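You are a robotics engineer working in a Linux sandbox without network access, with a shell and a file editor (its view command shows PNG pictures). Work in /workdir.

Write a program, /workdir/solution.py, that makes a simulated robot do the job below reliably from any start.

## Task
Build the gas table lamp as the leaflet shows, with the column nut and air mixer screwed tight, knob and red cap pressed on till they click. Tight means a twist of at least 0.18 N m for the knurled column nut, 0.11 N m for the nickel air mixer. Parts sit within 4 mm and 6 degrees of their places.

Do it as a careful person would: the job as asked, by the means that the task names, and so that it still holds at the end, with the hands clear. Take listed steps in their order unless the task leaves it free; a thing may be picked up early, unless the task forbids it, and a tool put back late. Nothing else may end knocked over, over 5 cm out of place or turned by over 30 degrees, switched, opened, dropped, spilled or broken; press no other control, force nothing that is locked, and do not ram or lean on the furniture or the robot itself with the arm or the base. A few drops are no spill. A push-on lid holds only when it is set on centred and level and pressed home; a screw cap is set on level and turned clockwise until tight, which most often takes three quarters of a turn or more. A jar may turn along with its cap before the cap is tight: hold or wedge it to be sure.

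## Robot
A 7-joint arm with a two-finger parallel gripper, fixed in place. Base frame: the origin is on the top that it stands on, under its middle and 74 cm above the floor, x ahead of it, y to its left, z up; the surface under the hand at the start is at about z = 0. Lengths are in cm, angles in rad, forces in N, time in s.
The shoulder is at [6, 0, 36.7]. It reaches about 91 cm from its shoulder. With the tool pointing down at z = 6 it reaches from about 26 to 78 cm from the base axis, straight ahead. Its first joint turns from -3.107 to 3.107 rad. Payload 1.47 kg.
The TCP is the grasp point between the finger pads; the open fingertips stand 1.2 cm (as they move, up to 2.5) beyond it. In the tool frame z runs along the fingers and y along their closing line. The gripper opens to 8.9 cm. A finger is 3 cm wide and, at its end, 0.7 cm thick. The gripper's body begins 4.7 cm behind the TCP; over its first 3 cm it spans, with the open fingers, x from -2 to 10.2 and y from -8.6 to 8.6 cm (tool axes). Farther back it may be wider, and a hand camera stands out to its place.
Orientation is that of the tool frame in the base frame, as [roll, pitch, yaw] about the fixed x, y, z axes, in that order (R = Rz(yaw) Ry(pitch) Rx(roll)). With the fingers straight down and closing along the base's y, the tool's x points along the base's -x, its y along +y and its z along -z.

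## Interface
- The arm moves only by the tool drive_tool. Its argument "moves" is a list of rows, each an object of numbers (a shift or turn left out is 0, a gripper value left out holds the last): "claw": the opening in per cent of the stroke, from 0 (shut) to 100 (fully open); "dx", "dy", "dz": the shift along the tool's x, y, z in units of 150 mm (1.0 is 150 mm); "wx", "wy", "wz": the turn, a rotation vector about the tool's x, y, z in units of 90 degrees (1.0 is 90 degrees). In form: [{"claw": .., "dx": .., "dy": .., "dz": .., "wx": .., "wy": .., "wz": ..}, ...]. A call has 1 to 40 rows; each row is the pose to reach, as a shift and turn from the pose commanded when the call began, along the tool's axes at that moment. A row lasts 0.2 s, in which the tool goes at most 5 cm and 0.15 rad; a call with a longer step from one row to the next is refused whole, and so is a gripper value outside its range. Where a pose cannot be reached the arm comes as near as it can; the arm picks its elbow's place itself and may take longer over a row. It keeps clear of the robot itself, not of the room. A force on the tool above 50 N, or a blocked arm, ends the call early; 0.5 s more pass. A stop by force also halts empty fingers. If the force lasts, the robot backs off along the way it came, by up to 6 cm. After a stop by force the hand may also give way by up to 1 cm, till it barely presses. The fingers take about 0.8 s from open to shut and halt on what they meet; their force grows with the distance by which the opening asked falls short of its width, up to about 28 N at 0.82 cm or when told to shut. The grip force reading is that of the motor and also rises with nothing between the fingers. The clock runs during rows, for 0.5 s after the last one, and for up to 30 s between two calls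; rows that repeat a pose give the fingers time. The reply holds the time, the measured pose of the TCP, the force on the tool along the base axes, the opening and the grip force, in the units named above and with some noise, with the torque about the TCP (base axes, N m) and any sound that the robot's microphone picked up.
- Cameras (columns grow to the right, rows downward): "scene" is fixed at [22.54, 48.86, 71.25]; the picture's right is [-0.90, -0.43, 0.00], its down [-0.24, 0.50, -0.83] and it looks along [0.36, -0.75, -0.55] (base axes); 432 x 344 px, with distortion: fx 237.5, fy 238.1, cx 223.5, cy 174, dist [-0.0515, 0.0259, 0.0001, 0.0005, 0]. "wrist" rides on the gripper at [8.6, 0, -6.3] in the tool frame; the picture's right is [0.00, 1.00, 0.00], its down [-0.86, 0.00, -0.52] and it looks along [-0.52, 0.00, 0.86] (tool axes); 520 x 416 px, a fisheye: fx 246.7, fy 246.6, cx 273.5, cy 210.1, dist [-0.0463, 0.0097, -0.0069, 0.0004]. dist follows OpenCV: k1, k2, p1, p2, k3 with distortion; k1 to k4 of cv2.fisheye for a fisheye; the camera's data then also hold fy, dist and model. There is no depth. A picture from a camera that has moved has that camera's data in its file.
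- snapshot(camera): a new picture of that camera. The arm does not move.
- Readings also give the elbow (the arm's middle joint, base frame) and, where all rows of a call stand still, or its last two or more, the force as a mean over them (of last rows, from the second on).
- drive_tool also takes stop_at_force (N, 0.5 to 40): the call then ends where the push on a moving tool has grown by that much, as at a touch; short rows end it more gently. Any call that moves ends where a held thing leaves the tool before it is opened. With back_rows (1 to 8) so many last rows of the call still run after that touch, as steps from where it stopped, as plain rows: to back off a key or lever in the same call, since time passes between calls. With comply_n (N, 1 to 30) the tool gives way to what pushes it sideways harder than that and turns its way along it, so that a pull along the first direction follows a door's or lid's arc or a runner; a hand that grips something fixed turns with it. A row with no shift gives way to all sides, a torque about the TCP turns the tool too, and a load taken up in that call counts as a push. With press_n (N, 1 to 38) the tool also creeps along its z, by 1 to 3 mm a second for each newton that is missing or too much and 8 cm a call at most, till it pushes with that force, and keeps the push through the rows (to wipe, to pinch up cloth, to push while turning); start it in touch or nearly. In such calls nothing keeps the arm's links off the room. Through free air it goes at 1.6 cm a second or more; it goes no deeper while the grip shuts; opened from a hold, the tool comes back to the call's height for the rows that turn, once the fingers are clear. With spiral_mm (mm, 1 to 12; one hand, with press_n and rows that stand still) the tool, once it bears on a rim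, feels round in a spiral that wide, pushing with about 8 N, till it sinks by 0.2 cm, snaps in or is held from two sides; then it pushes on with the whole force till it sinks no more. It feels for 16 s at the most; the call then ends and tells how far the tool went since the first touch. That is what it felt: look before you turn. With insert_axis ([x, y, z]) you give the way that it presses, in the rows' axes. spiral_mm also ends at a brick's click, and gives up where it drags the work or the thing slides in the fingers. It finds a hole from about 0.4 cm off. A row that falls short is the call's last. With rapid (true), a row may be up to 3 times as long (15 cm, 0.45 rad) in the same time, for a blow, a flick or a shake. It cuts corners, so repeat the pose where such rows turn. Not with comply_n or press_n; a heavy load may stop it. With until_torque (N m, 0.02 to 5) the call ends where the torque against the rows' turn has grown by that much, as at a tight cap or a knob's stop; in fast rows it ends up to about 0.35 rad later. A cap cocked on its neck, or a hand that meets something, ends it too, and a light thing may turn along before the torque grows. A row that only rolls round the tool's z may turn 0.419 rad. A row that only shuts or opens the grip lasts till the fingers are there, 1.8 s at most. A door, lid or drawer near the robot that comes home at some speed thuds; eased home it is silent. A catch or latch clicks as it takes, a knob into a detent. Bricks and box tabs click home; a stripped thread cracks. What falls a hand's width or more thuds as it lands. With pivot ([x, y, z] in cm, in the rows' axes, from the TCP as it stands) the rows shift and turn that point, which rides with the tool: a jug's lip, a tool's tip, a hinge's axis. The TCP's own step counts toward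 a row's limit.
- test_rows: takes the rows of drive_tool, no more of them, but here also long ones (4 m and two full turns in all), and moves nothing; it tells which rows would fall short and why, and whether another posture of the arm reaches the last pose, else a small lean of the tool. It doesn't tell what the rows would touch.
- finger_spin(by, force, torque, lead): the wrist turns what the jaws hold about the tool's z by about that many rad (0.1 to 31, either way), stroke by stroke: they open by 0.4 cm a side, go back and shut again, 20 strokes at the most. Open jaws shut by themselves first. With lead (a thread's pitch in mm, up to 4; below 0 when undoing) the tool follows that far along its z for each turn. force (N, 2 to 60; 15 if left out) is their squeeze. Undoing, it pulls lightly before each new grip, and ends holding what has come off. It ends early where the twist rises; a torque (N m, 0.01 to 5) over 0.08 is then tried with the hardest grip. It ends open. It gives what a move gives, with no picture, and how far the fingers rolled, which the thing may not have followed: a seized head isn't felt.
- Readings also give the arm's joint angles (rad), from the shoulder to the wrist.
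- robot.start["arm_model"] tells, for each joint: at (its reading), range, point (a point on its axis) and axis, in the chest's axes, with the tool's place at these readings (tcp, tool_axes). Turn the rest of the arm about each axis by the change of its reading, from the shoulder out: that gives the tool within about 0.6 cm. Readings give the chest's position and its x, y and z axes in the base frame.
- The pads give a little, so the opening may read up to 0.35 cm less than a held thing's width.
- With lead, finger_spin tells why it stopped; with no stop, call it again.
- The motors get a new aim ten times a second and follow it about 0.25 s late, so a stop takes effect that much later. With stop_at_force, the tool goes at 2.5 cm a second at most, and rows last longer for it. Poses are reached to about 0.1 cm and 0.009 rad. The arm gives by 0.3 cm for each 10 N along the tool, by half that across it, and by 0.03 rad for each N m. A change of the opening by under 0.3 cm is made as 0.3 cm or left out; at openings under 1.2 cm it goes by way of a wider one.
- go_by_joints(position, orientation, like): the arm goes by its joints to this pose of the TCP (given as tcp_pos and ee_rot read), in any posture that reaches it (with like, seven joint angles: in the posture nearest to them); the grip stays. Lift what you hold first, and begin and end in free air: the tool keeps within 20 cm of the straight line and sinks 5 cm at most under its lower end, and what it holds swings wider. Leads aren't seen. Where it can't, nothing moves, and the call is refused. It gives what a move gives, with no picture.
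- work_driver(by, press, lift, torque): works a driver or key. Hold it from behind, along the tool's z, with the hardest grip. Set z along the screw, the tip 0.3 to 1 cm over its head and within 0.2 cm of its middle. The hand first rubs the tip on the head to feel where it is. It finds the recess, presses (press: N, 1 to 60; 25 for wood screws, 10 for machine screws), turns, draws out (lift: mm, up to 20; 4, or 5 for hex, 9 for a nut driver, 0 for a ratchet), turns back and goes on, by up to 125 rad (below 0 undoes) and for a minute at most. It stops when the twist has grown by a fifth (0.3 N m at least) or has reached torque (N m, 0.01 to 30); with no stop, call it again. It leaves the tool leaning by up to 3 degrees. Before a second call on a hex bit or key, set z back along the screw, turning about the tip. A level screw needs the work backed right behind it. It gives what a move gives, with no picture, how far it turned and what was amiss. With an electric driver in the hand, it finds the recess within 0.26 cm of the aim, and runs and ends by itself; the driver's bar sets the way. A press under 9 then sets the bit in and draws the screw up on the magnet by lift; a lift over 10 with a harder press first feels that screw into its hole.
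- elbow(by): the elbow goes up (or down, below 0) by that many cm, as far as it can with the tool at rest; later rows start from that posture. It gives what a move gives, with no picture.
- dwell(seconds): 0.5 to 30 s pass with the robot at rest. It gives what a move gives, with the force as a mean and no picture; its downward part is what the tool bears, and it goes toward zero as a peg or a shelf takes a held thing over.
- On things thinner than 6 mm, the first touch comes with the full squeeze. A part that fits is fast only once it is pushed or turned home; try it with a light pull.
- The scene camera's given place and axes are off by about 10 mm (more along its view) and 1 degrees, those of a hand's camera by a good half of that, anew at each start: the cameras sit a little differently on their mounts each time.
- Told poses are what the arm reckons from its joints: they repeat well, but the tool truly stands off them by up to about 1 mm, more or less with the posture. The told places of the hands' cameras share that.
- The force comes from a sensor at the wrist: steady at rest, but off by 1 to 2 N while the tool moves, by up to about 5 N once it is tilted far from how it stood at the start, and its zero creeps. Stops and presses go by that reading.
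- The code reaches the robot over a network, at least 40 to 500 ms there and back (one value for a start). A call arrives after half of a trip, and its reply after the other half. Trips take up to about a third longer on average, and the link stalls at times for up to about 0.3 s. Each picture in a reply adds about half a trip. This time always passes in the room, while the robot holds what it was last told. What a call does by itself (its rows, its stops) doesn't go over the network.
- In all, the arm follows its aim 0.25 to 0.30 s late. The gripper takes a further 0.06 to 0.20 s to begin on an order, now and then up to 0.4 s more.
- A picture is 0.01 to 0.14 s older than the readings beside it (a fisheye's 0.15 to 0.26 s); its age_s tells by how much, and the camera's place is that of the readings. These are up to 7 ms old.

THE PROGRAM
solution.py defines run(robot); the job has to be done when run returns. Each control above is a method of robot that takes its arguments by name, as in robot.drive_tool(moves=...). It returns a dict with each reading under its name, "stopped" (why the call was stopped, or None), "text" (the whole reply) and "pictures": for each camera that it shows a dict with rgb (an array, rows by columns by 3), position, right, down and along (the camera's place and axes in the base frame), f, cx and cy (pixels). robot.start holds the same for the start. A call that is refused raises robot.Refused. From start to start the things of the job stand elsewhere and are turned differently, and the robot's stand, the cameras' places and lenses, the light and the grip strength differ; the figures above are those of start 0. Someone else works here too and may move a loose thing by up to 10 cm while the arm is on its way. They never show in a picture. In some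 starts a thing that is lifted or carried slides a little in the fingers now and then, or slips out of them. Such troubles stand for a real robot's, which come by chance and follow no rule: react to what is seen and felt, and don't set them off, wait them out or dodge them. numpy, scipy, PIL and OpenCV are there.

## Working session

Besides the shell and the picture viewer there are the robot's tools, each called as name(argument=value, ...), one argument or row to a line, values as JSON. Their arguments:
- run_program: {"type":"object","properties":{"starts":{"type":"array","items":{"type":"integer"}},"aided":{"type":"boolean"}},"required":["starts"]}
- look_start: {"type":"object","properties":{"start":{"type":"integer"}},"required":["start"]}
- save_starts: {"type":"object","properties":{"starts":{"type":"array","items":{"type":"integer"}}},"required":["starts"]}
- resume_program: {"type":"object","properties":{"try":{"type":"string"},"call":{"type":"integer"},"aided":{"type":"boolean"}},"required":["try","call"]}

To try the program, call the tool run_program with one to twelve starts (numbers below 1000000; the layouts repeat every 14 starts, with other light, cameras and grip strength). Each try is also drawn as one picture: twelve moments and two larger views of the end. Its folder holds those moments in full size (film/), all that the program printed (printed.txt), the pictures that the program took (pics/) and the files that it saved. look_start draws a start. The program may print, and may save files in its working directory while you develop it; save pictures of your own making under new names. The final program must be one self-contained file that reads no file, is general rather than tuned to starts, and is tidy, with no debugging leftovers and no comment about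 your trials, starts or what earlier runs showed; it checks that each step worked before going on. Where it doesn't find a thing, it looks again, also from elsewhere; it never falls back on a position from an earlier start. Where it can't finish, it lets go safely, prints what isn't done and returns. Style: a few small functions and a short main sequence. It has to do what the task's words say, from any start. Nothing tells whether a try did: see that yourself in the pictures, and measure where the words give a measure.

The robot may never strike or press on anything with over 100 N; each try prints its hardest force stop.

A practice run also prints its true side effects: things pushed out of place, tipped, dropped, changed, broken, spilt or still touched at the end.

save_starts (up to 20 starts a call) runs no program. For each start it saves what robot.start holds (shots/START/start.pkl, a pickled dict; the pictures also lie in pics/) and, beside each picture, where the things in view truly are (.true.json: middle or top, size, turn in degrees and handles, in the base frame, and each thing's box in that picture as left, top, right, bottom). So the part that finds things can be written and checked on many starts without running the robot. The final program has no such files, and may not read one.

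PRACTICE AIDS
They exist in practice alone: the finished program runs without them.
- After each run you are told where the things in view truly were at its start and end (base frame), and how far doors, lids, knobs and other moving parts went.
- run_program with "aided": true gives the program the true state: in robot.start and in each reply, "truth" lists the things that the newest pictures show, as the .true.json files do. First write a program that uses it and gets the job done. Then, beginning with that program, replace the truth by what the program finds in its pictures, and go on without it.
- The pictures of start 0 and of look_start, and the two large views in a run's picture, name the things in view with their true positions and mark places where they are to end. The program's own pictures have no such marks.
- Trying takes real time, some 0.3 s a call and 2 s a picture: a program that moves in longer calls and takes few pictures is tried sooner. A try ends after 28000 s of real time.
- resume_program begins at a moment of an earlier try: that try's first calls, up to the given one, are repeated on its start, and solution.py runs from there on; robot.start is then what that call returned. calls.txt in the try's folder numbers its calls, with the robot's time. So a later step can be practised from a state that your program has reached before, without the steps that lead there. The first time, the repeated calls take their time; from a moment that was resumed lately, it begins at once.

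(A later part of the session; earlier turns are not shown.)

```bash
cd /workdir && cat mk.sh && wc -l see.py const0.py dbg.py arm.py kit.py calib.py find.py plan.py job.py && cat see.py const0.py dbg.py arm.py
```

```text
#!/bin/bash
# usage: mk.sh [resume_state] [until]
cd /workdir
( cat see.py const0.py dbg.py; echo "RESUME, UNTIL = '${1:+/workdir/$1}', '$2'  #DEBUG"; cat arm.py kit.py calib.py find.py plan.py job.py ) > solution.py
python3 -m py_compile solution.py
  146 see.py
    4 const0.py
    9 dbg.py
  104 arm.py
   66 kit.py
   60 calib.py
   85 find.py
   40 plan.py
  280 job.py
  794 total
import collections
import itertools
import re

import cv2
import numpy as np
from scipy.optimize import least_squares, milp
from scipy.spatial.transform import Rotation

UP = np.array([0.0, 0.0, 1.0])
FLAT = np.eye(3)[:2]


def unit(v):
    return v / np.linalg.norm(v, axis=-1, keepdims=True)


def lattice(*axes):
    return np.stack(np.meshgrid(*axes, indexing="ij"), -1).reshape(-1, len(axes))


def around(count):
    return np.linspace(0, 2 * np.pi, count, endpoint=False)


def rims(profile):
    """Points on the circles that the corners of a half cross-section sweep."""
    return np.array([(r * np.cos(angle), r * np.sin(angle), z) for r, z in profile for angle in around(8 + int(6 * r))])


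def fingertip(gap):
    """How far the fingertips stand beyond the TCP at this opening; they swing on links."""
    return np.sqrt(5.5 ** 2 - (gap / 2 - 0.9) ** 2) - 3.0


def fingers(gap):
    """The pieces of the hand that its camera sees, each as corners in tool axes."""
    half, tip = gap / 2, fingertip(gap)
    boxes = [((-1.6, 1.6), (half - 0.08, half + 1.2), (tip + 0.1, tip - 4.2)),
             ((-2.0, 2.0), (half + 0.3, half + 3.0), (tip - 3.8, -4.7)),
             ((-2.0, 3.8), (0.0, 4.5), (-4.6, -6.0))]
    return [lattice(*box) * [1, side, 1] for box in boxes for side in (1, -1)]


class View:
    """A wrist picture, its edges, and the pose of the hand that took it."""

    def __init__(self, picture, tcp, axes, gap, mount, hidden=()):
        self.lens, self.rgb = picture, picture["rgb"]
        self.tcp, self.axes, self.gap = tcp, axes, gap
        self.eye, self.frame = tcp + axes @ mount[:3], axes @ Rotation.from_rotvec(mount[3:]).as_matrix()
        self.edges = edge_field(self.rgb)
        self.free = np.zeros(self.edges.shape[:2], np.float32)
        cv2.circle(self.free, (int(2 * picture["cx"]), int(2 * picture["cy"])), int(2.06 * picture["f"]), 1, -1)
        self.hide(*(tcp + corners @ axes.T for corners in hidden))

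    def hide(self, *bodies):
        """Leave out what these convex bodies (points) cover."""
        for points in bodies:
            cv2.fillConvexPoly(self.free, cv2.convexHull(np.int32(2 * np.column_stack(self.project(points)))), 0)
        fine = np.dstack([self.edges * self.free[..., None], self.free])
        self.fields = {"fine": fine, "coarse": cv2.GaussianBlur(fine, None, 2.2)}

    def project(self, points):
        x, y, z = np.moveaxis(np.float32(points - self.eye) @ np.float32(self.frame), -1, 0)
        radius = np.sqrt(x * x + y * y) + 1e-9
        angle = np.arctan2(radius, z)
        scale = angle * np.polyval(np.float32([*self.lens["dist"][::-1], 1]), np.minimum(angle, 1.3) ** 2) / radius
        return self.lens["cx"] + self.lens["f"] * x * scale, self.lens["cy"] + self.lens["fy"] * y * scale

    def shows(self, point):
        return cv2.remap(self.free, *2 * np.array(self.project(point[None, None])), cv2.INTER_NEAREST).all()

    def support(self, points, tangents, shifts, field):
        """For each shift of a contour: the edge strength along it, and how many of its points show."""
        du, dv = np.subtract(self.project(points + 0.05 * tangents), self.project(points))
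        twice = 2 * np.arctan2(du, -dv)
        u, v = self.project(points + shifts[:, None])
        found = cv2.remap(self.fields[field], 2 * u + 0.5, 2 * v + 0.5, cv2.INTER_LINEAR)
        return np.array([found[..., 0] @ np.cos(twice) + found[..., 1] @ np.sin(twice), found[..., 2].sum(1)])


def edge_field(rgb):
    """Edge strength (0 to 1) times cos and sin of twice the edge's direction, at double size."""
    image = cv2.resize(np.sqrt(rgb.astype(np.float32) + 20), None, fx=2, fy=2, interpolation=cv2.INTER_CUBIC)
    grey = image.mean(2, keepdims=True)
    image = cv2.GaussianBlur(grey + 1.5 * (image - grey), None, 1.2)
    gx, gy = cv2.Scharr(image, -1, 1, 0), cv2.Scharr(image, -1, 0, 1)
    xx, yy, xy = (gx * gx).sum(2), (gy * gy).sum(2), (gx * gy).sum(2)
    size = np.sqrt(xx + yy) + 1e-6
    peak = cv2.GaussianBlur(cv2.dilate(size, np.ones((7, 7))), None, 1.5)
    return np.dstack([xx - yy, 2 * xy]) / (size * (peak + 3 * np.median(size)))[..., None]


class Shape:
    """Turned pieces on one axis, given as half cross-sections; those in `among` only hide them."""

    def __init__(self, profiles, among=()):
        self.profiles, self.size = profiles, np.ptp(np.vstack(profiles), axis=0).max()
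        solid = np.zeros((1400, 350), np.uint8)
        for profile in (*profiles, *among):
            cv2.fillPoly(solid, [np.int32(np.round(profile * 50))], 1)
        self.solid = cv2.erode(solid, None)

    def contour(self, eye, spacing):
        """Points and tangents of the rims and outlines that show from eye."""
        rows = []
        for profile in self.profiles:
            steps = np.diff(profile, axis=0)
            bends = np.abs(np.diff(np.unwrap(np.arctan2(steps[:, 1], steps[:, 0]))))
            for r, z in profile[:-1][np.r_[True, bends > 0.7]]:
                rows += [(r, z, angle, 0, 0, 1) for angle in around(int(2 * np.pi * r / spacing))]
            for (r, z), (dr, dz) in zip(profile, steps):
                graze = (r + dr * (eye[2] - z) / dz) / (np.hypot(*eye[:2]) + 1e-6) if dz > 0 else 1
                count = int(np.hypot(dr, dz) / spacing + 0.7) if abs(graze) < 1 else 0
                rows += [(r + dr * t, z + dz * t, side * np.arccos(graze), dr, dz, 0)
                         for t in (np.arange(count) + 0.5) / max(count, 1) for side in (1, -1)]
        r, z, angle, dr, dz, rim = np.array(rows).T
        cos, sin = np.cos(angle + np.arctan2(eye[1], eye[0])), np.sin(angle + np.arctan2(eye[1], eye[0]))
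        points = np.column_stack([r * cos, r * sin, z])
        tangents = unit(np.column_stack([dr * cos - rim * sin, dr * sin + rim * cos, dz]))
        rays = np.float32(50 * (points[:, None] + unit(eye - points)[:, None] * np.linspace(0.35, 2.8, 32)[:, None] ** 2))
        shown = ~cv2.remap(self.solid, np.hypot(rays[..., 0], rays[..., 1]), rays[..., 2].copy(), 0).any(1)
        return points[shown], tangents[shown]


def best_shift(traces, spans, step):
    """The shift, within the spans (vectors), that lays (view, points, tangents) best on the edges."""
    counts = [max(1, round(np.linalg.norm(span) / step)) for span in spans]
    shifts = lattice(*[np.linspace(-1, 1, 2 * n + 1) for n in counts]) @ np.array(spans)
    field = "coarse" if step > 0.12 else "fine"
    strength, shown = sum(view.support(points, tangents, shifts, field) for view, points, tangents in traces)
    scores = strength / np.maximum(shown, 0.5 * sum(len(points) for _, points, _ in traces))
    return shifts[scores.argmax()], scores.max()


def fit(views, shape, place, spans, steps=(0.2, 0.06, 0.015), tilt=np.eye(3)):
    """Where near place the shape's base lies, and how well its contour matches there (0 to 1)."""
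    spans = np.array(spans, float)
    for step in steps:
        spacing = (0.4 if step > 0.12 else 0.15) * np.sqrt(shape.size / 2)
        contours = [shape.contour((view.eye - place) @ tilt, spacing) for view in views]
        traces = [(view, place + p @ tilt.T, t @ tilt.T) for view, (p, t) in zip(views, contours)]
        shift, score = best_shift(traces, spans, step)
        place, spans = place + shift, unit(spans) * step
    return place, score
SHOULDER = np.array([6.0, 0.0, 36.7])
OPEN = 8.88
GIVE = 0.03
MOUNT = np.r_[8.6, 0.0, -6.35, Rotation.from_euler("xyz", [-31.15, 0, 90], degrees=True).as_rotvec()]
import pickle, time, os  #DEBUG
np.set_printoptions(precision=2, suppress=True, linewidth=200)  #DEBUG
SHOTS, TAG, LOG, MERITS, CALLS, THERE = [], [""], [], [], [0], []  #DEBUG
def log(r): LOG.append(f"   {CALLS[0]} {TAG[0]} t={r['time']} {r['tcp_pos']} {r['ee_rot']} F={r['wrist_force']} M={r['moment']} J={[round(q,2) for q in r['joint angles']]} g={r['finger_gap']} {r['grip_force']} " + " | ".join(l for l in r['text'].split('\n') if l.split(':')[0] not in ('time','tcp_pos','ee_rot','wrist_force','moment','finger_gap','grip_force','joint angles','elbow','chest position','chest axes','mean force') and not l.startswith('joints allow')))  #DEBUG
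def note(*a): LOG.append(f"* {CALLS[0]} {TAG[0]} " + " ".join(f"{x:.2f}" if isinstance(x, (float, np.floating)) else str(x) for x in a))  #DEBUG
def dump(): pickle.dump(SHOTS, open('shots.pkl', 'wb')); open('log.txt', 'w').write('\n'.join(LOG)+'\n')  #DEBUG
class Counted:  #DEBUG
    def __init__(s, r): s.r, s.start, s.Refused = r, r.start, r.Refused  #DEBUG
    def __getattr__(s, k): CALLS[0] += 1; return getattr(s.r, k)  #DEBUG

# ---------------------------------------------------------------- the arm

class Trouble(Exception):
    """A step did not work."""


def hand_axes(bearing, lean):
    """Tool axes with the camera's side toward bearing and the fingers leaning that way (degrees)."""
    return Rotation.from_euler("xyz", [180, -lean, bearing], degrees=True).as_matrix()


def wrap(degrees):
    return (degrees + 180) % 360 - 180


def azimuth(point):
    return np.degrees(np.arctan2(point[1] - SHOULDER[1], point[0] - SHOULDER[0]))


def spare_reach(tcp, axes):
    """How far the wrist stays within the arm's reach and off its column in this pose."""
    x, y, _ = (SHOULDER - tcp) @ axes
    wrist = tcp + axes @ [*7.6 * unit(np.array([x, y])), -24.7] - SHOULDER
    return min(64.7 - np.linalg.norm(wrist), np.hypot(*wrist[:2]) - 15)


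def within_reach(tcp, axes):
    outward = (tcp - SHOULDER) * [1, 1, 0]
    while spare_reach(tcp, axes) < 0:
        tcp = tcp + 0.05 * unit(outward) * np.sign(40 - np.linalg.norm(outward))
    return tcp


class Arm:
    """Moves in base coordinates. aim is the pose commanded, grip the base of the held part in tool axes."""

    def __init__(self, robot):
        self.robot, self.mount, self.opening, self.grip, self.clicks = robot, MOUNT, OPEN, np.zeros(3), 0
        self.read(robot.start)

    def read(self, reply):
        self.stopped, self.gap, self.joints = reply.get("stopped"), reply["finger_gap"], reply["joint angles"]
        self.tcp, self.force = np.array(reply["tcp_pos"]), np.array(reply["wrist_force"])
        self.axes = Rotation.from_euler("xyz", reply["ee_rot"]).as_matrix()
        self.aim, self.aim_axes = self.tcp, self.axes
        self.bearing = np.degrees(np.arctan2(self.axes[0, 1], -self.axes[1, 1]))
        self.lean = np.degrees(np.arcsin(self.axes[2, 0]))
        self.clicks += bool(re.search("heard:.*(snap|click)", reply["text"]))
        log(reply)  #DEBUG

    def base(self):
        return self.tcp + self.axes @ self.grip

    def follow(self, poses, **options):
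        """Drive through the poses, one a row; False if the arm was stopped on the way."""
        for first in range(0, len(poses), 40):
            start, rows = self.aim, []
            for tcp, axes in poses[first:first + 40]:
                turn = Rotation.from_matrix(self.aim_axes.T @ axes).as_rotvec() / (np.pi / 2)
                row = (100 * self.opening / OPEN, *(tcp - start) @ self.aim_axes / 15, *turn)
                rows.append(dict(zip(("claw", "dx", "dy", "dz", "wx", "wy", "wz"), map(float, row))))
            self.read(self.robot.drive_tool(moves=rows, **options))
            if self.stopped and "stop_at_force" in options:
                way = unit(tcp - start)
                self.aim, self.aim_axes = start + way * (way @ (self.tcp - GIVE * self.force - start)), axes
            if self.stopped or np.linalg.norm(self.tcp - GIVE * self.force - tcp) > 0.8 or "press_n" in options:
                return False
            trust = 0.2 * (np.linalg.norm(self.force) < 2)
            self.aim = tcp + trust * (self.tcp - tcp)
            self.aim_axes = axes @ (Rotation.from_matrix(axes.T @ self.axes) ** trust).as_matrix()
        return True

    def go(self, tcp, bearing=None, lean=None, step=4.0, rest=0, **options):
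        """Move along a line, bent where it leaves the reach; the wrist turns within its range."""
        turn = lift = 0
        if bearing is not None:
            out, back = azimuth(tcp), azimuth(self.tcp)
            turn = wrap(bearing - out) - wrap(self.bearing - back) + wrap(out - back)
            lift = lean - self.lean
        count = int(max(np.linalg.norm(tcp - self.aim) / step, np.hypot(turn, lift) / 7)) + 1
        poses = []
        for left in 1 - np.arange(1, count + 1) / count:
            axes = self.aim_axes if bearing is None else hand_axes(bearing - left * turn, lean - left * lift)
            poses.append((within_reach(tcp + left * (self.aim - tcp), axes), axes))
        return self.follow(poses + poses[-1:] * rest, **options)

    def jaws(self, opening):
        self.opening = opening
        self.follow([(self.aim, self.aim_axes)])

    def unwind(self):
        """Go back to the plain posture where the first and third joints have turned against each other."""
        if abs(self.joints[2]) > 1.0:
            self.go(self.aim + 6 * UP)
            like = [np.radians(azimuth(self.tcp)), self.joints[1] * np.cos(self.joints[2]), 0, *self.joints[3:]]
            angles = Rotation.from_matrix(self.axes).as_euler("xyz")
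            self.read(self.robot.go_by_joints(position=self.tcp.tolist(), orientation=angles.tolist(), like=list(map(float, like))))
            note("unwound")  #DEBUG

    def look(self):
        reply = self.robot.snapshot(camera="wrist")
        SHOTS.append((TAG[0], reply["pictures"]["wrist"], self.tcp, self.axes, self.gap, self.mount, self.grip, reply.get("truth")))  #DEBUG
        return View(reply["pictures"]["wrist"], self.tcp, self.axes, self.gap, self.mount, fingers(self.gap))
```

```bash
cd /workdir && cat kit.py calib.py find.py plan.py
```

```text
# ---------------------------------------------------------------- the kit

# Half cross-sections as "radius,height": up the outside, over the top, down the bore.
PROFILES = {name: np.array([corner.split(",") for corner in text.split()], float) for name, text in {
    "foot": "6.58,0 6.58,.55 6,.9 5.5,1.2 3,1.5 .46,1.6 .46,10 .4,10.2 0,10.2 0,0",
    "rod": ".46,6 .46,10 .4,10.2 0,10.2 0,6",
    "valve": ".9,.8 .9,3.05 .5,3.05 .5,.8",
    "nipple": ".73,1.3 .73,2 .42,2 .42,3.2 .27,3.42 0,3.45 0,1.3",
    "holder": "1.15,0 1.15,1.15 .7,1.15 .7,0",
    "red cap": ".85,0 .85,1.7 0,1.9 0,0",
    "knob": ".35,0 .35,1.2 .6,1.2 .6,2 1.3,2 1.3,2.9 0,3 0,0",
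    "foot cover": "2.89,0 2.89,.65 1.8,1.13 .5,1.38 .5,0",
    "spindle": "1.3,0 1.3,.2 1.06,.45 1.28,1 1.08,1.6 1.22,1.8 1.22,2 .49,2 .49,0",
    "china ball": "1.1,0 1.85,.55 2.2,1.1 2.28,1.5 2.2,1.9 1.85,2.45 1.1,3 .5,3 .5,0",
    "collar": "1.38,0 1.4,.9 1.2,1 .52,.98 .52,0",
    "column nut": "1.3,0 1.3,1.33 .4,1.6 .4,2.35 .27,2.6 0,2.6 0,0",
    "air mixer": "1.6,0 1.6,.35 1.18,.37 1.18,2.78 .78,2.78 .7,0",
    "shutter ring": "1.48,0 1.5,1.6 1.24,1.57 1.24,0",
    "mixing tube": ".7,0 .7,1 1.18,1 1.18,2.3 .7,2.35 .7,4.75 .48,4.8 .48,0",
    "gallery": "2.95,0 2.95,.33 2.55,.33 2.55,1.62 2.3,1.62 2.28,.33 .7,.33 .7,0",
    "burner head": "1.33,0 1.35,.4 .98,.4 .98,1.9 .75,2 .75,0",
    "mantle": "1.34,0 1.35,1.18 1.25,1.2 1.2,3.5 .95,4.2 .55,4.75 0,5 0,0",
    "shade carrier": "6.48,0 6.5,.8 6.32,.75 6.2,.3 5.52,.3 5.52,0 2.95,0 2.95,1.12 2.58,1.12 2.58,0",
    "chimney": "2.2,0 2.2,10 1.97,10 1.97,0",
    "shade": "6.14,0 5.95,1.4 5.45,2.65 4.75,3.7 3.8,4.55 2.6,5.15 2.57,6.75 2.3,6.8 2.3,0",
    "shade crown": "2.95,0 2.95,1 2.85,1.2 2.28,1.2 2.28,0",
    "smoke cowl": "1.9,0 1.9,.8 2.4,.8 2.4,1.08 .68,2.05 .68,2.98 0,3.2 0,0",
}.items()}

# How a thing shows: the strength of its contour, then log red/green, log green/blue and log green.
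LOOKS = {
    "foot": (.65, .11, .14, 3.9), "red cap": (.66, .95, .24, 4.1), "knob": (.40, .09, .09, 3.7),
    "foot cover": (.73, .20, .60, 4.9), "spindle": (.60, .31, .52, 4.5), "china ball": (.70, -.56, -.46, 4.0),
    "collar": (.69, .32, .21, 4.7), "column nut": (.55, .18, .49, 4.8), "air mixer": (.54, .03, .05, 4.9),
    "shutter ring": (.58, .10, .29, 4.4), "mixing tube": (.40, .05, -.01, 3.5), "gallery": (.53, .16, .50, 5.0),
    "burner head": (.55, .38, .49, 4.1), "mantle": (.50, .04, .07, 5.1), "shade carrier": (.55, .12, .36, 4.8),
    "chimney": (.35, -.05, -.04, 4.6), "shade": (.53, -.93, .58, 4.4), "shade crown": (.68, .04, .04, 4.4),
    "smoke cowl": (.59, .52, .60, 4.5),
}
IN_HOLDER = ("knob", "mixing tube")
FELT = 0.9

# The leaflet's order. A part meets the piece it goes onto with its base at the height entry and is home at seat.
# It is gripped where it has this width, with the fingers no lower than floor over its base.
Step = collections.namedtuple("Step", "onto entry seat width floor")
STEPS = {
    "red cap": Step("nipple", 3.45, 2.05, 1.7, 0.4),
    "knob": Step("valve", 3.05, 2.1, 2.6, 1.5),
    "foot cover": Step("rod", 10.2, 1.6, 5.8, 0.15),
    "spindle": Step("rod", 10.2, 3.0, 2.5, 0.6),
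    "china ball": Step("rod", 10.2, 5.0, 4.55, 0.5),
    "collar": Step("rod", 10.2, 8.0, 2.8, 0.2),
    "column nut": Step("rod", 10.2, 9.57, 2.6, 0.3),
    "air mixer": Step("column nut", 11.6, 10.96, 2.4, 0.7),
    "shutter ring": Step("air mixer", 13.4, 11.0, 3.0, 0.3),
    "mixing tube": Step("air mixer", 13.4, 12.4, 1.4, 2.6),
    "gallery": Step("mixing tube", 17.2, 14.7, 5.15, 0.55),
    "burner head": Step("mixing tube", 17.2, 16.2, 2.0, 0.7),
    "mantle": Step("burner head", 18.2, 16.6, 2.7, 0.25),
    "shade carrier": Step("gallery", 16.35, 15.0, 5.9, 0.5),
    "chimney": Step("gallery", 16.35, 15.0, 4.4, 7.5),
    "shade": Step("chimney", 19.9, 15.3, 5.15, 5.4),
    "shade crown": Step("chimney", 25.0, 21.5, 5.9, 0.2),
    "smoke cowl": Step("chimney", 25.0, 24.2, 1.4, 2.2),
}

def rays(view, pixels):
    """Unit directions, in the camera's axes, of fisheye pixels."""
    lens = view.lens
    flat = (pixels - [lens["cx"], lens["cy"]]) / [lens["f"], lens["fy"]]
    angle = radius = np.linalg.norm(flat, axis=1, keepdims=True)
    for _ in range(8):
        angle = radius / np.polyval([*lens["dist"][::-1], 1], angle ** 2)
    return np.hstack([unit(flat) * np.sin(angle), np.cos(angle)])


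def matched_rays(views):
    """Features seen twice: the two views' numbers, and the two directions."""
    sift, found, numbers, directions = cv2.SIFT_create(contrastThreshold=0.02, enable_precise_upscale=True), [], [], []
    for view in views:
        keys, looks = sift.detectAndCompute(view.rgb, np.uint8(view.free[::2, ::2]))
        found.append((rays(view, np.array([key.pt for key in keys])), looks))
    for i, j in itertools.combinations(range(len(views)), 2):
        for best, second in cv2.BFMatcher().knnMatch(found[i][1], found[j][1], k=2):
            if best.distance < 0.75 * second.distance:
                numbers.append((i, j))
                directions.append((found[i][0][best.queryIdx], found[j][0][best.trainIdx]))
    return np.array(numbers), np.array(directions)


def tcp_in_camera(views, mount):
    """Where the TCP lies in the camera's axes, by the outline of the open fingers."""
    picture = dict(views[0].lens, rgb=np.mean([view.rgb for view in views], 0))
    view = View(picture, np.zeros(3), np.eye(3), views[0].gap, mount)
    pad, tip = view.gap / 2 + 0.06, fingertip(view.gap) - 0.1
    edges = np.array([[(1.33, pad, tip), (-1.47, pad, tip)], [(-1.47, pad, tip), (-1.47, pad, tip - 3.5)],
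                      [(1.43, pad + 0.2, tip + 0.1), (1.43, pad + 0.7, tip + 0.1)],
                      [(1.43, pad + 0.7, tip), (1.43, pad + 0.7, tip - 1.5)]])
    starts, ends = np.concatenate([edges, edges * [1, -1, 1]]).swapaxes(0, 1)
    points = np.linspace(starts, ends, 20)[2:-2].reshape(-1, 3)
    tangents, tcp = np.tile(unit(ends - starts), (16, 1)), np.zeros(3)
    for span, step in ((0.6, 0.06), (0.08, 0.01)):
        tcp = tcp + best_shift([(view, points + tcp, tangents)], span * np.eye(3), step)[0]
    return (tcp - view.eye) @ view.frame


def calibrate(views):
    """The camera's true place and turn on the hand: rays to a feature meet, the fingers show where they are."""
    numbers, directions = matched_rays(views)
    tcps, axes = np.array([view.tcp for view in views]), np.array([view.axes for view in views])

    def misses(mount):
        a, b = np.einsum("nkij,nkj->kni", (axes @ Rotation.from_rotvec(mount[3:]).as_matrix())[numbers], directions)
        base = np.diff((tcps + axes @ mount[:3])[numbers], axis=1)[:, 0]
        spread = np.sqrt(np.sum(np.cross(base, a) ** 2 + np.cross(base, b) ** 2, 1)) + 1e-9
        return views[0].lens["f"] * np.sum(np.cross(a, b) * base, 1) / spread

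    def mount_at(turn):
        return np.r_[-Rotation.from_rotvec(turn).apply(tcp), turn]

    mount = MOUNT
    for pixels in (5, 1.5, 0.5):
        mount = least_squares(misses, mount, loss="cauchy", f_scale=pixels, x_scale=[1, 1, 1, .03, .03, .03]).x
    tcp = tcp_in_camera(views, mount)
    return mount_at(least_squares(lambda turn: misses(mount_at(turn)), mount[3:], loss="cauchy", f_scale=0.5).x)

# ---------------------------------------------------------------- finding things

def standing(name):
    return Shape([PROFILES[name]] + [PROFILES["holder"]] * (name in IN_HOLDER))


def radius(name):
    return PROFILES[name][:, 0].max()


def height(name):
    return PROFILES[name][:, 1].max()


def nearest(views, place, count):
    return sorted(views, key=lambda view: (not view.shows(place), np.linalg.norm(view.eye - place)))[:count]


def likeness(views, name, place, score):
    """About 1 where both contour and colour are those of the named thing."""
    side = PROFILES[name][:PROFILES[name][:, 1].argmax() + 1]
    r, z = (np.interp(np.linspace(0, len(side) - 1, 12), np.arange(len(side)), column) for column in (side - [0.12, 0]).T)
    samples = []
    for view in views:
        angle = np.arctan2(*(view.eye - place)[1::-1]) + np.linspace(-1.2, 1.2, 9)[:, None]
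        points = place + np.stack(np.broadcast_arrays(r * np.cos(angle), r * np.sin(angle), z), -1)
        samples.append(cv2.remap(view.rgb, *view.project(points), cv2.INTER_LINEAR).reshape(-1, 3))
    red, green, blue = np.log(np.vstack(samples) + 8.0).T
    misses = (np.column_stack([red - green, green - blue, green]) - LOOKS[name][1:]) * [0.8, 0.8, 0.2]
    return 1.6 * np.tanh(score / LOOKS[name][0]) - np.linalg.norm(misses, axis=1).mean() / 2 - np.linalg.norm(np.median(misses, 0))


def sightings(views, name, spots):
    """The likeliest places of a thing within 2.5 cm of any of the spots, as (likeness, name, place)."""
    shape = standing(name)
    for span, step, count, keep in ((2.5, 0.3, 3, 10), (0.4, 0.08, 5, 6)):
        found = []
        for spot in spots:
            near = nearest(views, spot, count)
            place, score = fit(near, shape, spot, span * FLAT, (step,))
            found.append((likeness(near, name, place, score), name, place))
        found = sorted(found, key=lambda sighting: -sighting[0])[:keep]
        spots = [place for _, _, place in found]
    return found


def clash(name, place, other, other_place):
    return name == other or np.hypot(*(place - other_place)[:2]) < radius(name) + radius(other) - 0.7


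def recognise(views, names, spots, known):
    """Places for the named things: the best set of sightings that clash neither with each other nor with the known."""
    found = [sighting for name in names for sighting in sightings(views, name, spots * [1, 1, name != "foot"])
             if sighting[0] > 0.3 and not any(clash(*sighting[1:], *thing) for thing in known.items())]
    if not found:
        return {}
    rows = np.eye(len(found))
    pairs = [rows[i] + rows[j] for i, j in itertools.combinations(range(len(found)), 2) if clash(*found[i][1:], *found[j][1:])]
    chosen = milp([-merit for merit, _, _ in found], integrality=1, constraints=(np.vstack([rows, *pairs]), 0, 1)).x
    MERITS[:] = sorted([(*f, x > 0.5) for f, x in zip(found, chosen)], key=lambda f: -f[0])  #DEBUG
    return {name: place for (_, name, place), taken in zip(found, chosen) if taken > 0.5}


def find_trays(views):
    """Outlines of the blue felt trays in the views, as corner points."""
    xs, ys = np.arange(-40, 90, 0.5), np.arange(-100, 100, 0.5)
    ground = lattice(xs, ys, [FELT]).reshape(len(xs), len(ys), 3)
    votes = np.zeros(ground.shape[:2])
    for view in views:
        u, v = view.project(ground)
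        rgb = cv2.remap(cv2.blur(view.rgb, (3, 3)), u, v, cv2.INTER_LINEAR).astype(float)
        weight = cv2.remap(view.free, 2 * u, 2 * v, cv2.INTER_LINEAR) * (np.linalg.norm(ground - view.eye, axis=2) < 70)
        votes += weight * np.where(rgb[..., 2] > 1.15 * rgb[..., 0] + 3, 2, -1)
    felt = cv2.morphologyEx(np.uint8(votes > 0), cv2.MORPH_OPEN, None)
    felt = cv2.morphologyEx(felt, cv2.MORPH_CLOSE, np.ones((7, 7)))
    boxes = [cv2.minAreaRect(patch) for patch in cv2.findContours(felt, cv2.RETR_EXTERNAL, cv2.CHAIN_APPROX_SIMPLE)[0]]
    return [cv2.boxPoints(box)[:, ::-1] / 2 + [xs[0], ys[0]] for box in boxes if 40 < min(box[1]) and max(box[1]) < 76]


def spots_within(corners, margin):
    """A 5 cm grid over the convex outline of the corners, at the felt's height."""
    outline = cv2.convexHull(np.float32(corners))
    spots = lattice(np.arange(-40, 90, 5.0), np.arange(-100, 100, 5.0), [FELT])
    return spots[[cv2.pointPolygonTest(outline, spot[:2], True) > -margin for spot in spots]]

# ---------------------------------------------------------------- choosing a grip

def hold(name, lean):
    """Where the part's base lies in tool axes when it is gripped at this lean."""
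    step, across = STEPS[name], -np.clip(lean / 45, -0.9, 0.9)
    height = step.floor + (1.5 - abs(across)) * np.sin(np.radians(abs(lean)))
    return np.array([across, 0, fingertip(step.width)]) - height * hand_axes(0, lean)[2]


def clearance(points, gap):
    """The least distance of points (tool axes) from fingers, knuckles, body and camera."""
    half, tip = gap / 2, fingertip(gap)
    boxes = np.array([[(-1.5, half, tip - 2), (1.5, half + 1.0, tip)], [(-1.6, half, tip - 4), (1.6, half + 1.8, tip - 2)],
                      [(-2, half, -9), (2, half + 4.1, tip - 4.5)], [(-2, 0, -9), (3.8, 4.5, -4.7)],
                      [(-4, 0, -30), (4, 5.5, -7.7)], [(3.8, 0, -10), (10.2, 2.5, -4.7)]])
    points = np.column_stack([points[:, 0], np.abs(points[:, 1]), points[:, 2]])[:, None]
    return np.maximum(boxes[:, 0] - points, points - boxes[:, 1]).max(2).min()


def surroundings(corners):
    """Points that the hand keeps off: the robot's plate, and a funnel round the trays for whatever stands outside."""
    spots = lattice(np.arange(-40, 90, 1.5), np.arange(-110, 110, 1.5))
    outline = cv2.convexHull(np.float32(corners))
    outside = -np.array([cv2.pointPolygonTest(outline, spot, True) for spot in spots])
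    funnel = np.column_stack([spots, 1.75 * (outside - 1)])[(outside > 1) & (outside < 16)]
    return np.vstack([funnel, lattice(np.arange(0, 14.1), np.arange(-13.5, 13.6), [8, 10])])


def choose_grip(name, place, obstacles, leans=range(-24, 56, 4)):
    """Bearing and lean of the most upright grip within reach that leaves room round the hand."""
    grips = []
    obstacles = obstacles[np.linalg.norm(obstacles - place, axis=1) < 28]
    for lean, turn in itertools.product(leans, range(-150, 151, 10)):
        axes = hand_axes(azimuth(place) + turn, lean)
        tcp = place - axes @ hold(name, lean)
        if spare_reach(tcp, axes) > 0.3 and (lean == 0 or abs(turn) <= 50):
            room = clearance((obstacles - tcp) @ axes, STEPS[name].width + 1.2)
            grips.append((min(room, 1.0) - abs(lean) / 60 - 0.4 * (lean != 0) - abs(turn) / 900, azimuth(place) + turn, lean, room))
    return max(grips)[1:]
```

```bash
cd /workdir && cat job.py; cat nt.sh lg.sh dev.py
```

```text
# ---------------------------------------------------------------- the job

class Bench:
    """Where the things stand, and which of them are on the lamp."""

    def __init__(self, places, trays):
        self.places, self.trays, self.lamp = places, np.vstack(trays), ["foot", "rod", "valve", "nipple"]

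    def top(self, names):
        return max([11] + [self.places[name][2] + height(name) for name in names])

    def near(self, place, distance):
        return [name for name, other in self.places.items() if np.hypot(*(other - place)[:2]) < distance]

    def obstacles(self, but=None):
        """Points on the things, on the ground under what overhangs, and on the surroundings."""
        points = [place + rims(PROFILES[name]) - depth * UP for name, place in self.places.items() if name != but
                  for depth in np.arange(0, place[2] + 1, 4)]
        used = [place[:2] + rims([(radius(name) + 1.5, 0)])[:, :2] for name, place in self.places.items()]
        return np.vstack([surroundings(np.vstack([self.trays, *used])), *points])

    def shape(self, names):
        """These pieces of the lamp among the others on their axis; heights count from the table."""
        pieces = {name: PROFILES[name] + [0, self.places[name][2]] for name in self.near(self.places[names[0]], 1.5)}
        return Shape([pieces.pop(name) for name in names], pieces.values())


def find_fittings(views, foot):
    """Rod, valve and nipple of the foot; the last two stand on opposite sides."""
    fittings = {"valve": (standing("valve"), 6.2), "nipple": (standing("nipple"), -5.2)}
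    tries = [{name: fit(views, shape, foot + out * np.array([np.cos(turn), np.sin(turn), 0]), 0.3 * FLAT, (0.1,))
              for name, (shape, out) in fittings.items()} for turn in around(72)]
    best = max(tries, key=lambda fits: sum(score for _, score in fits.values()))
    return {"rod": foot, **{name: place for name, (place, _) in best.items()}}


def travel(arm, bench, tcp, bearing, lean):
    """Go up, across above everything, and down."""
    level = max(bench.top(bench.places) + 2 - min(-3, (arm.axes @ arm.grip)[2]), tcp[2])
    if arm.aim[2] < level - 0.5:
        glide(arm, np.r_[arm.aim[:2], level])
    arm.unwind()
    if tcp[2] < level:
        glide(arm, np.r_[tcp[:2], level], bearing, lean)
    glide(arm, tcp, bearing, lean, rest=2)


def glide(arm, *pose, **options):
    if not arm.go(*pose, **options):
        raise Trouble(f"the arm fell short ({arm.stopped})")


def look_round(arm, bench, spot, turns, lean=0):
    """Pictures of a spot from several sides."""
    views = []
    for bearing in azimuth(spot) + np.array(turns):
        tcp = np.r_[spot[:2], max(22, bench.top(bench.places) + 5)] + 5 * hand_axes(bearing, 0)[:, 0]
        travel(arm, bench, tcp, bearing, lean)
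        views.append(arm.look())
    return views


def look_down(arm, bench, place, bearing, lean, aside=0):
    """A picture from straight over place or beside it, with the hand and its load above all that stands near."""
    axes = hand_axes(bearing, lean)
    tcp = within_reach(place - axes @ (arm.mount[:3] + [0, aside, 0]), axes)
    tcp[2] = bench.top(bench.near(tcp, 17)) + 2 - min(-3, (axes @ arm.grip)[2])
    travel(arm, bench, tcp, bearing, lean)
    return arm.look()


def survey(arm):
    """Find the trays, calibrate the camera and recognise the parts."""
    views, ahead = [], azimuth(arm.tcp)
    for bearing in ahead + np.array([0, 35, -35, 70, -70]):
        glide(arm, SHOULDER + 41 * hand_axes(bearing, 0)[:, 0], bearing, 10, rest=2)
        views.append(arm.look())
        trays = sorted(find_trays(views), key=lambda tray: np.linalg.norm(tray.mean(0)))
        if len(trays) == 2 and len(views) > 1:
            break
    else:
        raise Trouble("the two trays are not to be seen")
    bench = Bench({}, trays)
    views += look_round(arm, bench, trays[0].mean(0), (110, 0, -110))
    views += look_round(arm, bench, np.mean(trays, (0, 1)), (-130, -45, 45, 130), 15)
    views += look_round(arm, bench, trays[1].mean(0), (110, 0, -110))
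    arm.mount = calibrate(views)
    views = [View(view.lens, view.tcp, view.axes, view.gap, arm.mount, fingers(view.gap)) for view in views]
    bench.places = recognise(views, LOOKS, spots_within(bench.trays, 1), {})
    note(arm.mount, len(bench.places), sorted((round(float(m), 2), n) for m, n, p, a in MERITS if a)[:3])  #DEBUG
    bench.places.update(find_fittings(nearest(views, bench.places["foot"], 6), bench.places["foot"]))
    return bench


def is_there(views, name, place, share=0.55):
    score = fit(views, standing(name), place, 0.4 * FLAT, (0.1,))[1]
    THERE.append(f"{name} {score / LOOKS[name][0]:.2f}")  #DEBUG
    return score > share * LOOKS[name][0]


def search(arm, bench, spot):
    """Look at the loose parts round a spot, and find again those that were moved."""
    arm.opening = OPEN
    views = look_round(arm, bench, spot, (-100, 0, 100))
    lost = [name for name in bench.near(spot, 28) if name not in bench.lamp and not is_there(views, name, bench.places[name])]
    if lost:
        spots = spots_within([bench.places[name][:2] for name in lost], 14)
        found = recognise(views, lost, spots, {name: place for name, place in bench.places.items() if name not in lost})
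        note("search", [(n, bench.places[n], found.get(n)) for n in lost], [(n, round(float(m), 2)) for m, n, p, a in MERITS if a])  #DEBUG
        bench.places.update(found)


def settle(arm, place):
    """Bring the held part's base to place; the joints move in steps, so it may take several goes."""
    for _ in range(3):
        miss = place - arm.base()
        if np.hypot(*miss[:2]) < 0.06 and abs(miss[2]) < 0.1:
            break
        glide(arm, arm.aim + miss * (1 if np.linalg.norm(miss) > 0.3 else 0.7), step=1.0, rest=1)


def hover(arm, tcp, bearing, lean):
    if arm.aim[2] > tcp[2] + 1:
        glide(arm, np.r_[tcp[:2], arm.aim[2]])
    glide(arm, tcp, bearing, lean, rest=2)
    return arm.look()


def approach(arm, bench, name):
    """Bring the open hand over a part, following it if it was moved; gives the grip's bearing and lean."""
    doubted = None
    for attempt in range(5):
        place = bench.places[name]
        bearing, lean, room = choose_grip(name, place, bench.obstacles(name))
        arm.opening, views = OPEN, []
        THERE.clear()  #DEBUG
        for aside in (0, 9, -9):
            views.append(look_down(arm, bench, place, bearing, lean, aside))
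            seen = is_there(views[-1:], name, place)
            if seen:
                break
        neighbours = [key for key in bench.near(place, 15) if key not in bench.lamp and views[0].shows(bench.places[key])]
        if not seen or not attempt and not all(is_there(views, key, bench.places[key], 0.3) for key in neighbours):
            note("there", *THERE)  #DEBUG
            search(arm, bench, place)
            continue
        arm.opening = STEPS[name].width + 1.2
        rise = (height(name) - STEPS[name].floor + 2.5) * UP
        views.append(hover(arm, place + rise - hand_axes(bearing, lean) @ hold(name, lean), bearing, lean))
        note(bearing, lean, room, place, "single", *[x for vs in (views[-2:-1], views[-1:]) for x in fit(vs, standing(name), place, 0.4 * FLAT)])  #DEBUG
        if is_there(views[-1:], name, place, 0.4) or place is doubted:
            bench.places[name] = fit(views, standing(name), place, 0.4 * FLAT, (0.06, 0.015))[0]
            note("there", *THERE)  #DEBUG
            return bearing, lean
        note("doubt", *THERE)  #DEBUG
        doubted = place
    raise Trouble(f"the {name} is not to be found")


def pick(arm, bench, name):
    """Take the part from where it stands."""
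    TAG[0] = name + ":pick"  #DEBUG
    bearing, lean = approach(arm, bench, name)
    place = bench.places[name]
    tcp = place - hand_axes(bearing, lean) @ hold(name, lean)
    glide(arm, tcp + 0.5 * UP, bearing, lean, step=0.4, stop_at_force=6)
    arm.go(tcp, bearing, lean, step=0.15, rest=1, stop_at_force=4)
    arm.jaws(0)
    note("gap", arm.gap, "grip", (place - arm.tcp) @ arm.axes)  #DEBUG
    if abs(arm.gap - STEPS[name].width) > 0.5:
        raise Trouble(f"the fingers missed the {name}")
    arm.grip = (place - arm.tcp) @ arm.axes * [1, 0, 1]
    del bench.places[name]
    glide(arm, arm.aim + 4 * UP, step=0.6)
    if place[0] - radius(name) < 15 and abs(place[1]) < 20:
        glide(arm, arm.aim + [15 + radius(name) - place[0], 0, 0], step=1.0)
    return lean


def put(arm, bench, name, lean):
    step, grip = STEPS[name], arm.grip
    axis = bench.places[step.onto] * [1, 1, 0]
    bearing, lean, room = choose_grip(name, axis + step.seat * UP, bench.obstacles(), [lean])
    stack = bench.near(axis, 1.5)
    top = max(bench.places[key][2] + height(key) for key in stack)
    TAG[0] = name + ":put"  #DEBUG
    views = [look_down(arm, bench, axis, bearing, lean), hover(arm, axis + (top + 2) * UP - hand_axes(bearing, lean) @ grip, bearing, lean)]
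    seen, score = fit(views[1:], Shape([PROFILES[name]]), arm.base(), 0.4 * FLAT)
    note(bearing, room, "seen", (seen - arm.base()) @ arm.axes, score, "gap", arm.gap, [((t['centre'] - arm.base() - height(name) / 2 * UP) @ arm.axes, t['tilt']) for t in SHOTS[-1][7] or [] if t['name'].endswith(name.split()[-1])])  #DEBUG
    if abs(arm.gap - step.width) > 0.5:
        raise Trouble("lost")
    for view in views:
        view.hide(view.tcp + view.axes @ grip + rims(PROFILES[name]) * [1.05, 1.05, 1] - 0.05 * UP)
    whole, score = fit(views, bench.shape(stack), axis, 0.8 * FLAT)
    if score < 0.15:
        raise Trouble("lamp moved")
    shape = bench.shape([step.onto])
    axis, score2 = fit(views, shape, whole, np.diag([0.12, 0.12, 0.3]), (0.06, 0.015))
    note("whole", whole, score, "mate", axis, score2, "single", *[x for vs in (views[:1], views[1:]) for x in fit(vs, shape, whole, 0.2 * FLAT, (0.06, 0.015))])  #DEBUG
    axis[2] = 0
    TAG[0] = name + ":lower"  #DEBUG
    arm.clicks = 0
    if top > step.entry + 1.5:
        settle(arm, axis + (step.entry + 1.2) * UP)
    settle(arm, axis + (step.entry + 0.4) * UP)
    goal = 3.5 if name == "foot cover" else step.seat
    rest = lower(arm, step.entry, goal, goal - 0.5 * (name != "foot cover"), 14 if name in PRESSED else 6)
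    if rest > step.entry - 0.15:
        arm.look()
        arm.follow([(arm.aim, arm.aim_axes)] * 3, press_n=6, spiral_mm=3, insert_axis=[float(v) for v in -arm.aim_axes[2]])
        rest = lower(arm, step.entry, goal, goal - 0.5 * (name != "foot cover"), 14 if name in PRESSED else 6)
    note("rest", arm.base() - axis - goal * UP)  #DEBUG
    if rest > goal + 0.9:
        arm.look()
        raise Trouble("not seated")
    if name in SCREWED:
        for _ in range(4):
            arm.read(arm.robot.finger_spin(by=30, force=15, torque=SCREWED[name], lead=1.0))
            if arm.stopped: break
    arm.jaws(step.width + 1.0)
    arm.grip = np.zeros(3)
    bench.places[name] = axis + {"column nut": 9.0, "air mixer": 10.6}.get(name, step.seat) * UP
    bench.lamp.append(name)
    TAG[0] = name + ":check"  #DEBUG
    arm.go(arm.aim + (max(top - step.seat, height(name)) - step.floor + 2) * UP, step=1.0, rest=2)
    if name in PRESSED:
        TAG[0] = name + ":press"  #DEBUG
        arm.opening = 0
        touch = axis + (rest + height(name) + 2.45) * UP
        arm.go(touch + 1.5 * UP, bearing, 0, rest=4)
        settle(arm, touch + 0.4 * UP)
        arm.go(arm.aim - 1.2 * UP, step=0.1, stop_at_force=4)
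        note("touch", arm.tcp - touch)  #DEBUG
        for _ in range(10):
            if arm.clicks and arm.force[2] > 15 or arm.force[2] > 40:
                break
            arm.go(arm.aim - min(0.3, GIVE * (43 - arm.force[2])) * UP, step=0.1)
            note("pressed", arm.tcp - touch, arm.force, arm.clicks)  #DEBUG
        arm.go(touch + 3 * UP, step=0.5, rest=2)
    note("check", *fit([arm.look()], bench.shape([name]), axis, [0.6 * UP, 0.3 * arm.axes[:, 1]]), [(t['foot_top_z'], t['tilt']) for t in SHOTS[-1][7] or [] if t['name'].endswith(name.split()[-1])])  #DEBUG


def lower(arm, entry, seat, lowest, force):
    """Feel the held part straight down, slowly at the entry and the seat; gives the height that its base reaches."""
    base = arm.tcp + arm.axes @ arm.grip
    for _ in range(6):
        heights = [base[2]]
        while heights[-1] > lowest + 0.05:
            heights.append(heights[-1] - (0.3 if seat + 0.6 < heights[-1] < entry - 0.4 else 0.1))
        went = arm.follow([(arm.aim + (z - base[2]) * UP, arm.aim_axes) for z in heights[1:]], stop_at_force=force)
        base = arm.tcp + arm.axes @ arm.grip
        note("down", went, base, arm.force)  #DEBUG
        if not went:
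            arm.go(arm.tcp + 0.01 * arm.force * [1, 1, 0])
        if went or base[2] < seat + 0.12 or base[2] > heights[0] - 0.04:
            break
    return base[2]


SCREWED = {"column nut": 0.26, "air mixer": 0.16}
PRESSED = ("red cap", "knob")


def run(robot):
    robot = Counted(robot)  #DEBUG
    arm = Arm(robot)
    try:
        if RESUME: CALLS[0], arm.mount, arm.opening, state = pickle.load(open(RESUME, "rb")); bench = Bench.__new__(Bench); bench.__dict__ = state  #DEBUG
        else:  #DEBUG
            bench = survey(arm)
        for name in STEPS:
            if name in bench.lamp: continue  #DEBUG
            pickle.dump((CALLS[0], arm.mount, arm.opening, bench.__dict__), open(f"state_{name.replace(' ', '_')}_{CALLS[0]}.pkl", "wb"))  #DEBUG
            if name == UNTIL: break  #DEBUG
            put(arm, bench, name, pick(arm, bench, name))
    except Trouble as trouble:
        print(TAG, trouble)
    finally:
        dump()
#!/bin/bash
# notes and remarkable replies
grep -E '^\*|[0-9] [a-z]+[a-z:]* [a-z]' /workdir/runs/$1/log.txt | grep -E '^\*| g=[0-9.]+ [0-9.]+ [a-z]' | grep -E "${2:-.}" | grep -vE "${3:-zzzz}" | sed -E 's/the force on the tool changed by as much as was asked; the commanded pose now lies on the row.s line, as far along as the tool got/FSTOP/; s/ t=.* g=/ g=/; s/, / /g; s/  */ /g; s/\[ /[/g' | grep -vE 'row [0-9]+: FSTOP$' | cut -c1-${4:-400}
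#!/bin/bash
# lg.sh run from to
awk -v a=$2 -v b=$3 '{n=($1=="*")?$2:$1; if(n>=a&&n<=b)print}' /workdir/runs/$1/log.txt | sed 's/the force on the tool changed by as much as was asked; the commanded pose now lies on the row.s line, as far along as the tool got/FSTOP/; s/, / /g; s/  */ /g' | cut -c1-${4:-330}
for f in 'see const0 dbg arm kit calib find plan'.split(): exec(open('/workdir/'+f+'.py').read())
import json,sys,glob
from vis import grid
def truth(s):
    T={}
    for c in ('wrist','scene'):
        for t in json.load(open(f'shots/{s%14}/pics/000_{c}.true.json'))['things']: T[t['name']]=t
    out={n:np.array(t['centre'][:2]) for k,t in T.items() for n in PROFILES if k.endswith(n)}
    a=np.radians(T['bronze spindle']['yaw']+90);R=np.array([[np.cos(a),-np.sin(a)],[np.sin(a),np.cos(a)]])
    out['air mixer']=out['spindle']+R@[7,0];out['knob']=out['column nut']+R@[0,-6.6];out['red cap']=out['burner head']+R@[0,-6.6];out.setdefault('mixing tube',out['mantle']+R@[7,0])
    a=np.radians(T['table lamp foot']['yaw']);d=np.array([np.cos(a),np.sin(a)]);out['foot']=out['foot']-1.4*d;out['valve']=out['foot']+6.2*d;out['nipple']=out['foot']-5.2*d
    return {n:np.r_[p,0 if n in('foot','valve','nipple') else .9] for n,p in out.items()}
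def mkview(x,mount=None): return View(*x[1:5],x[5] if mount is None else mount,fingers(x[4]))
def crop(view,target,fov,n=240,pts=(),gamma=.7):
    a=unit(target-view.eye);r=unit(np.cross(view.frame[:,1],a));d=np.cross(a,r)
    g=np.linspace(-.5,.5,n)*fov
    P=target+g[None,:,None]*r+g[:,None,None]*d
    im=cv2.remap(view.rgb[...,::-1],*view.project(P),cv2.INTER_LANCZOS4);im=np.uint8(255*(im/255)**gamma)
    for Q,col in zip(pts,[(0,0,255),(0,255,0),(255,255,0)]):
        q=Q-view.eye;q=q/(q@a)[:,None]*np.linalg.norm(target-view.eye)
        for u,v in zip((q@r/fov+.5)*(n-1),(q@d/fov+.5)*(n-1)): cv2.circle(im,(int(u*16),int(v*16)),10,col,-1,cv2.LINE_AA,4)
    return im
def label(im,t): cv2.putText(im,t,(3,12),0,.42,(0,255,255),1);return im
```

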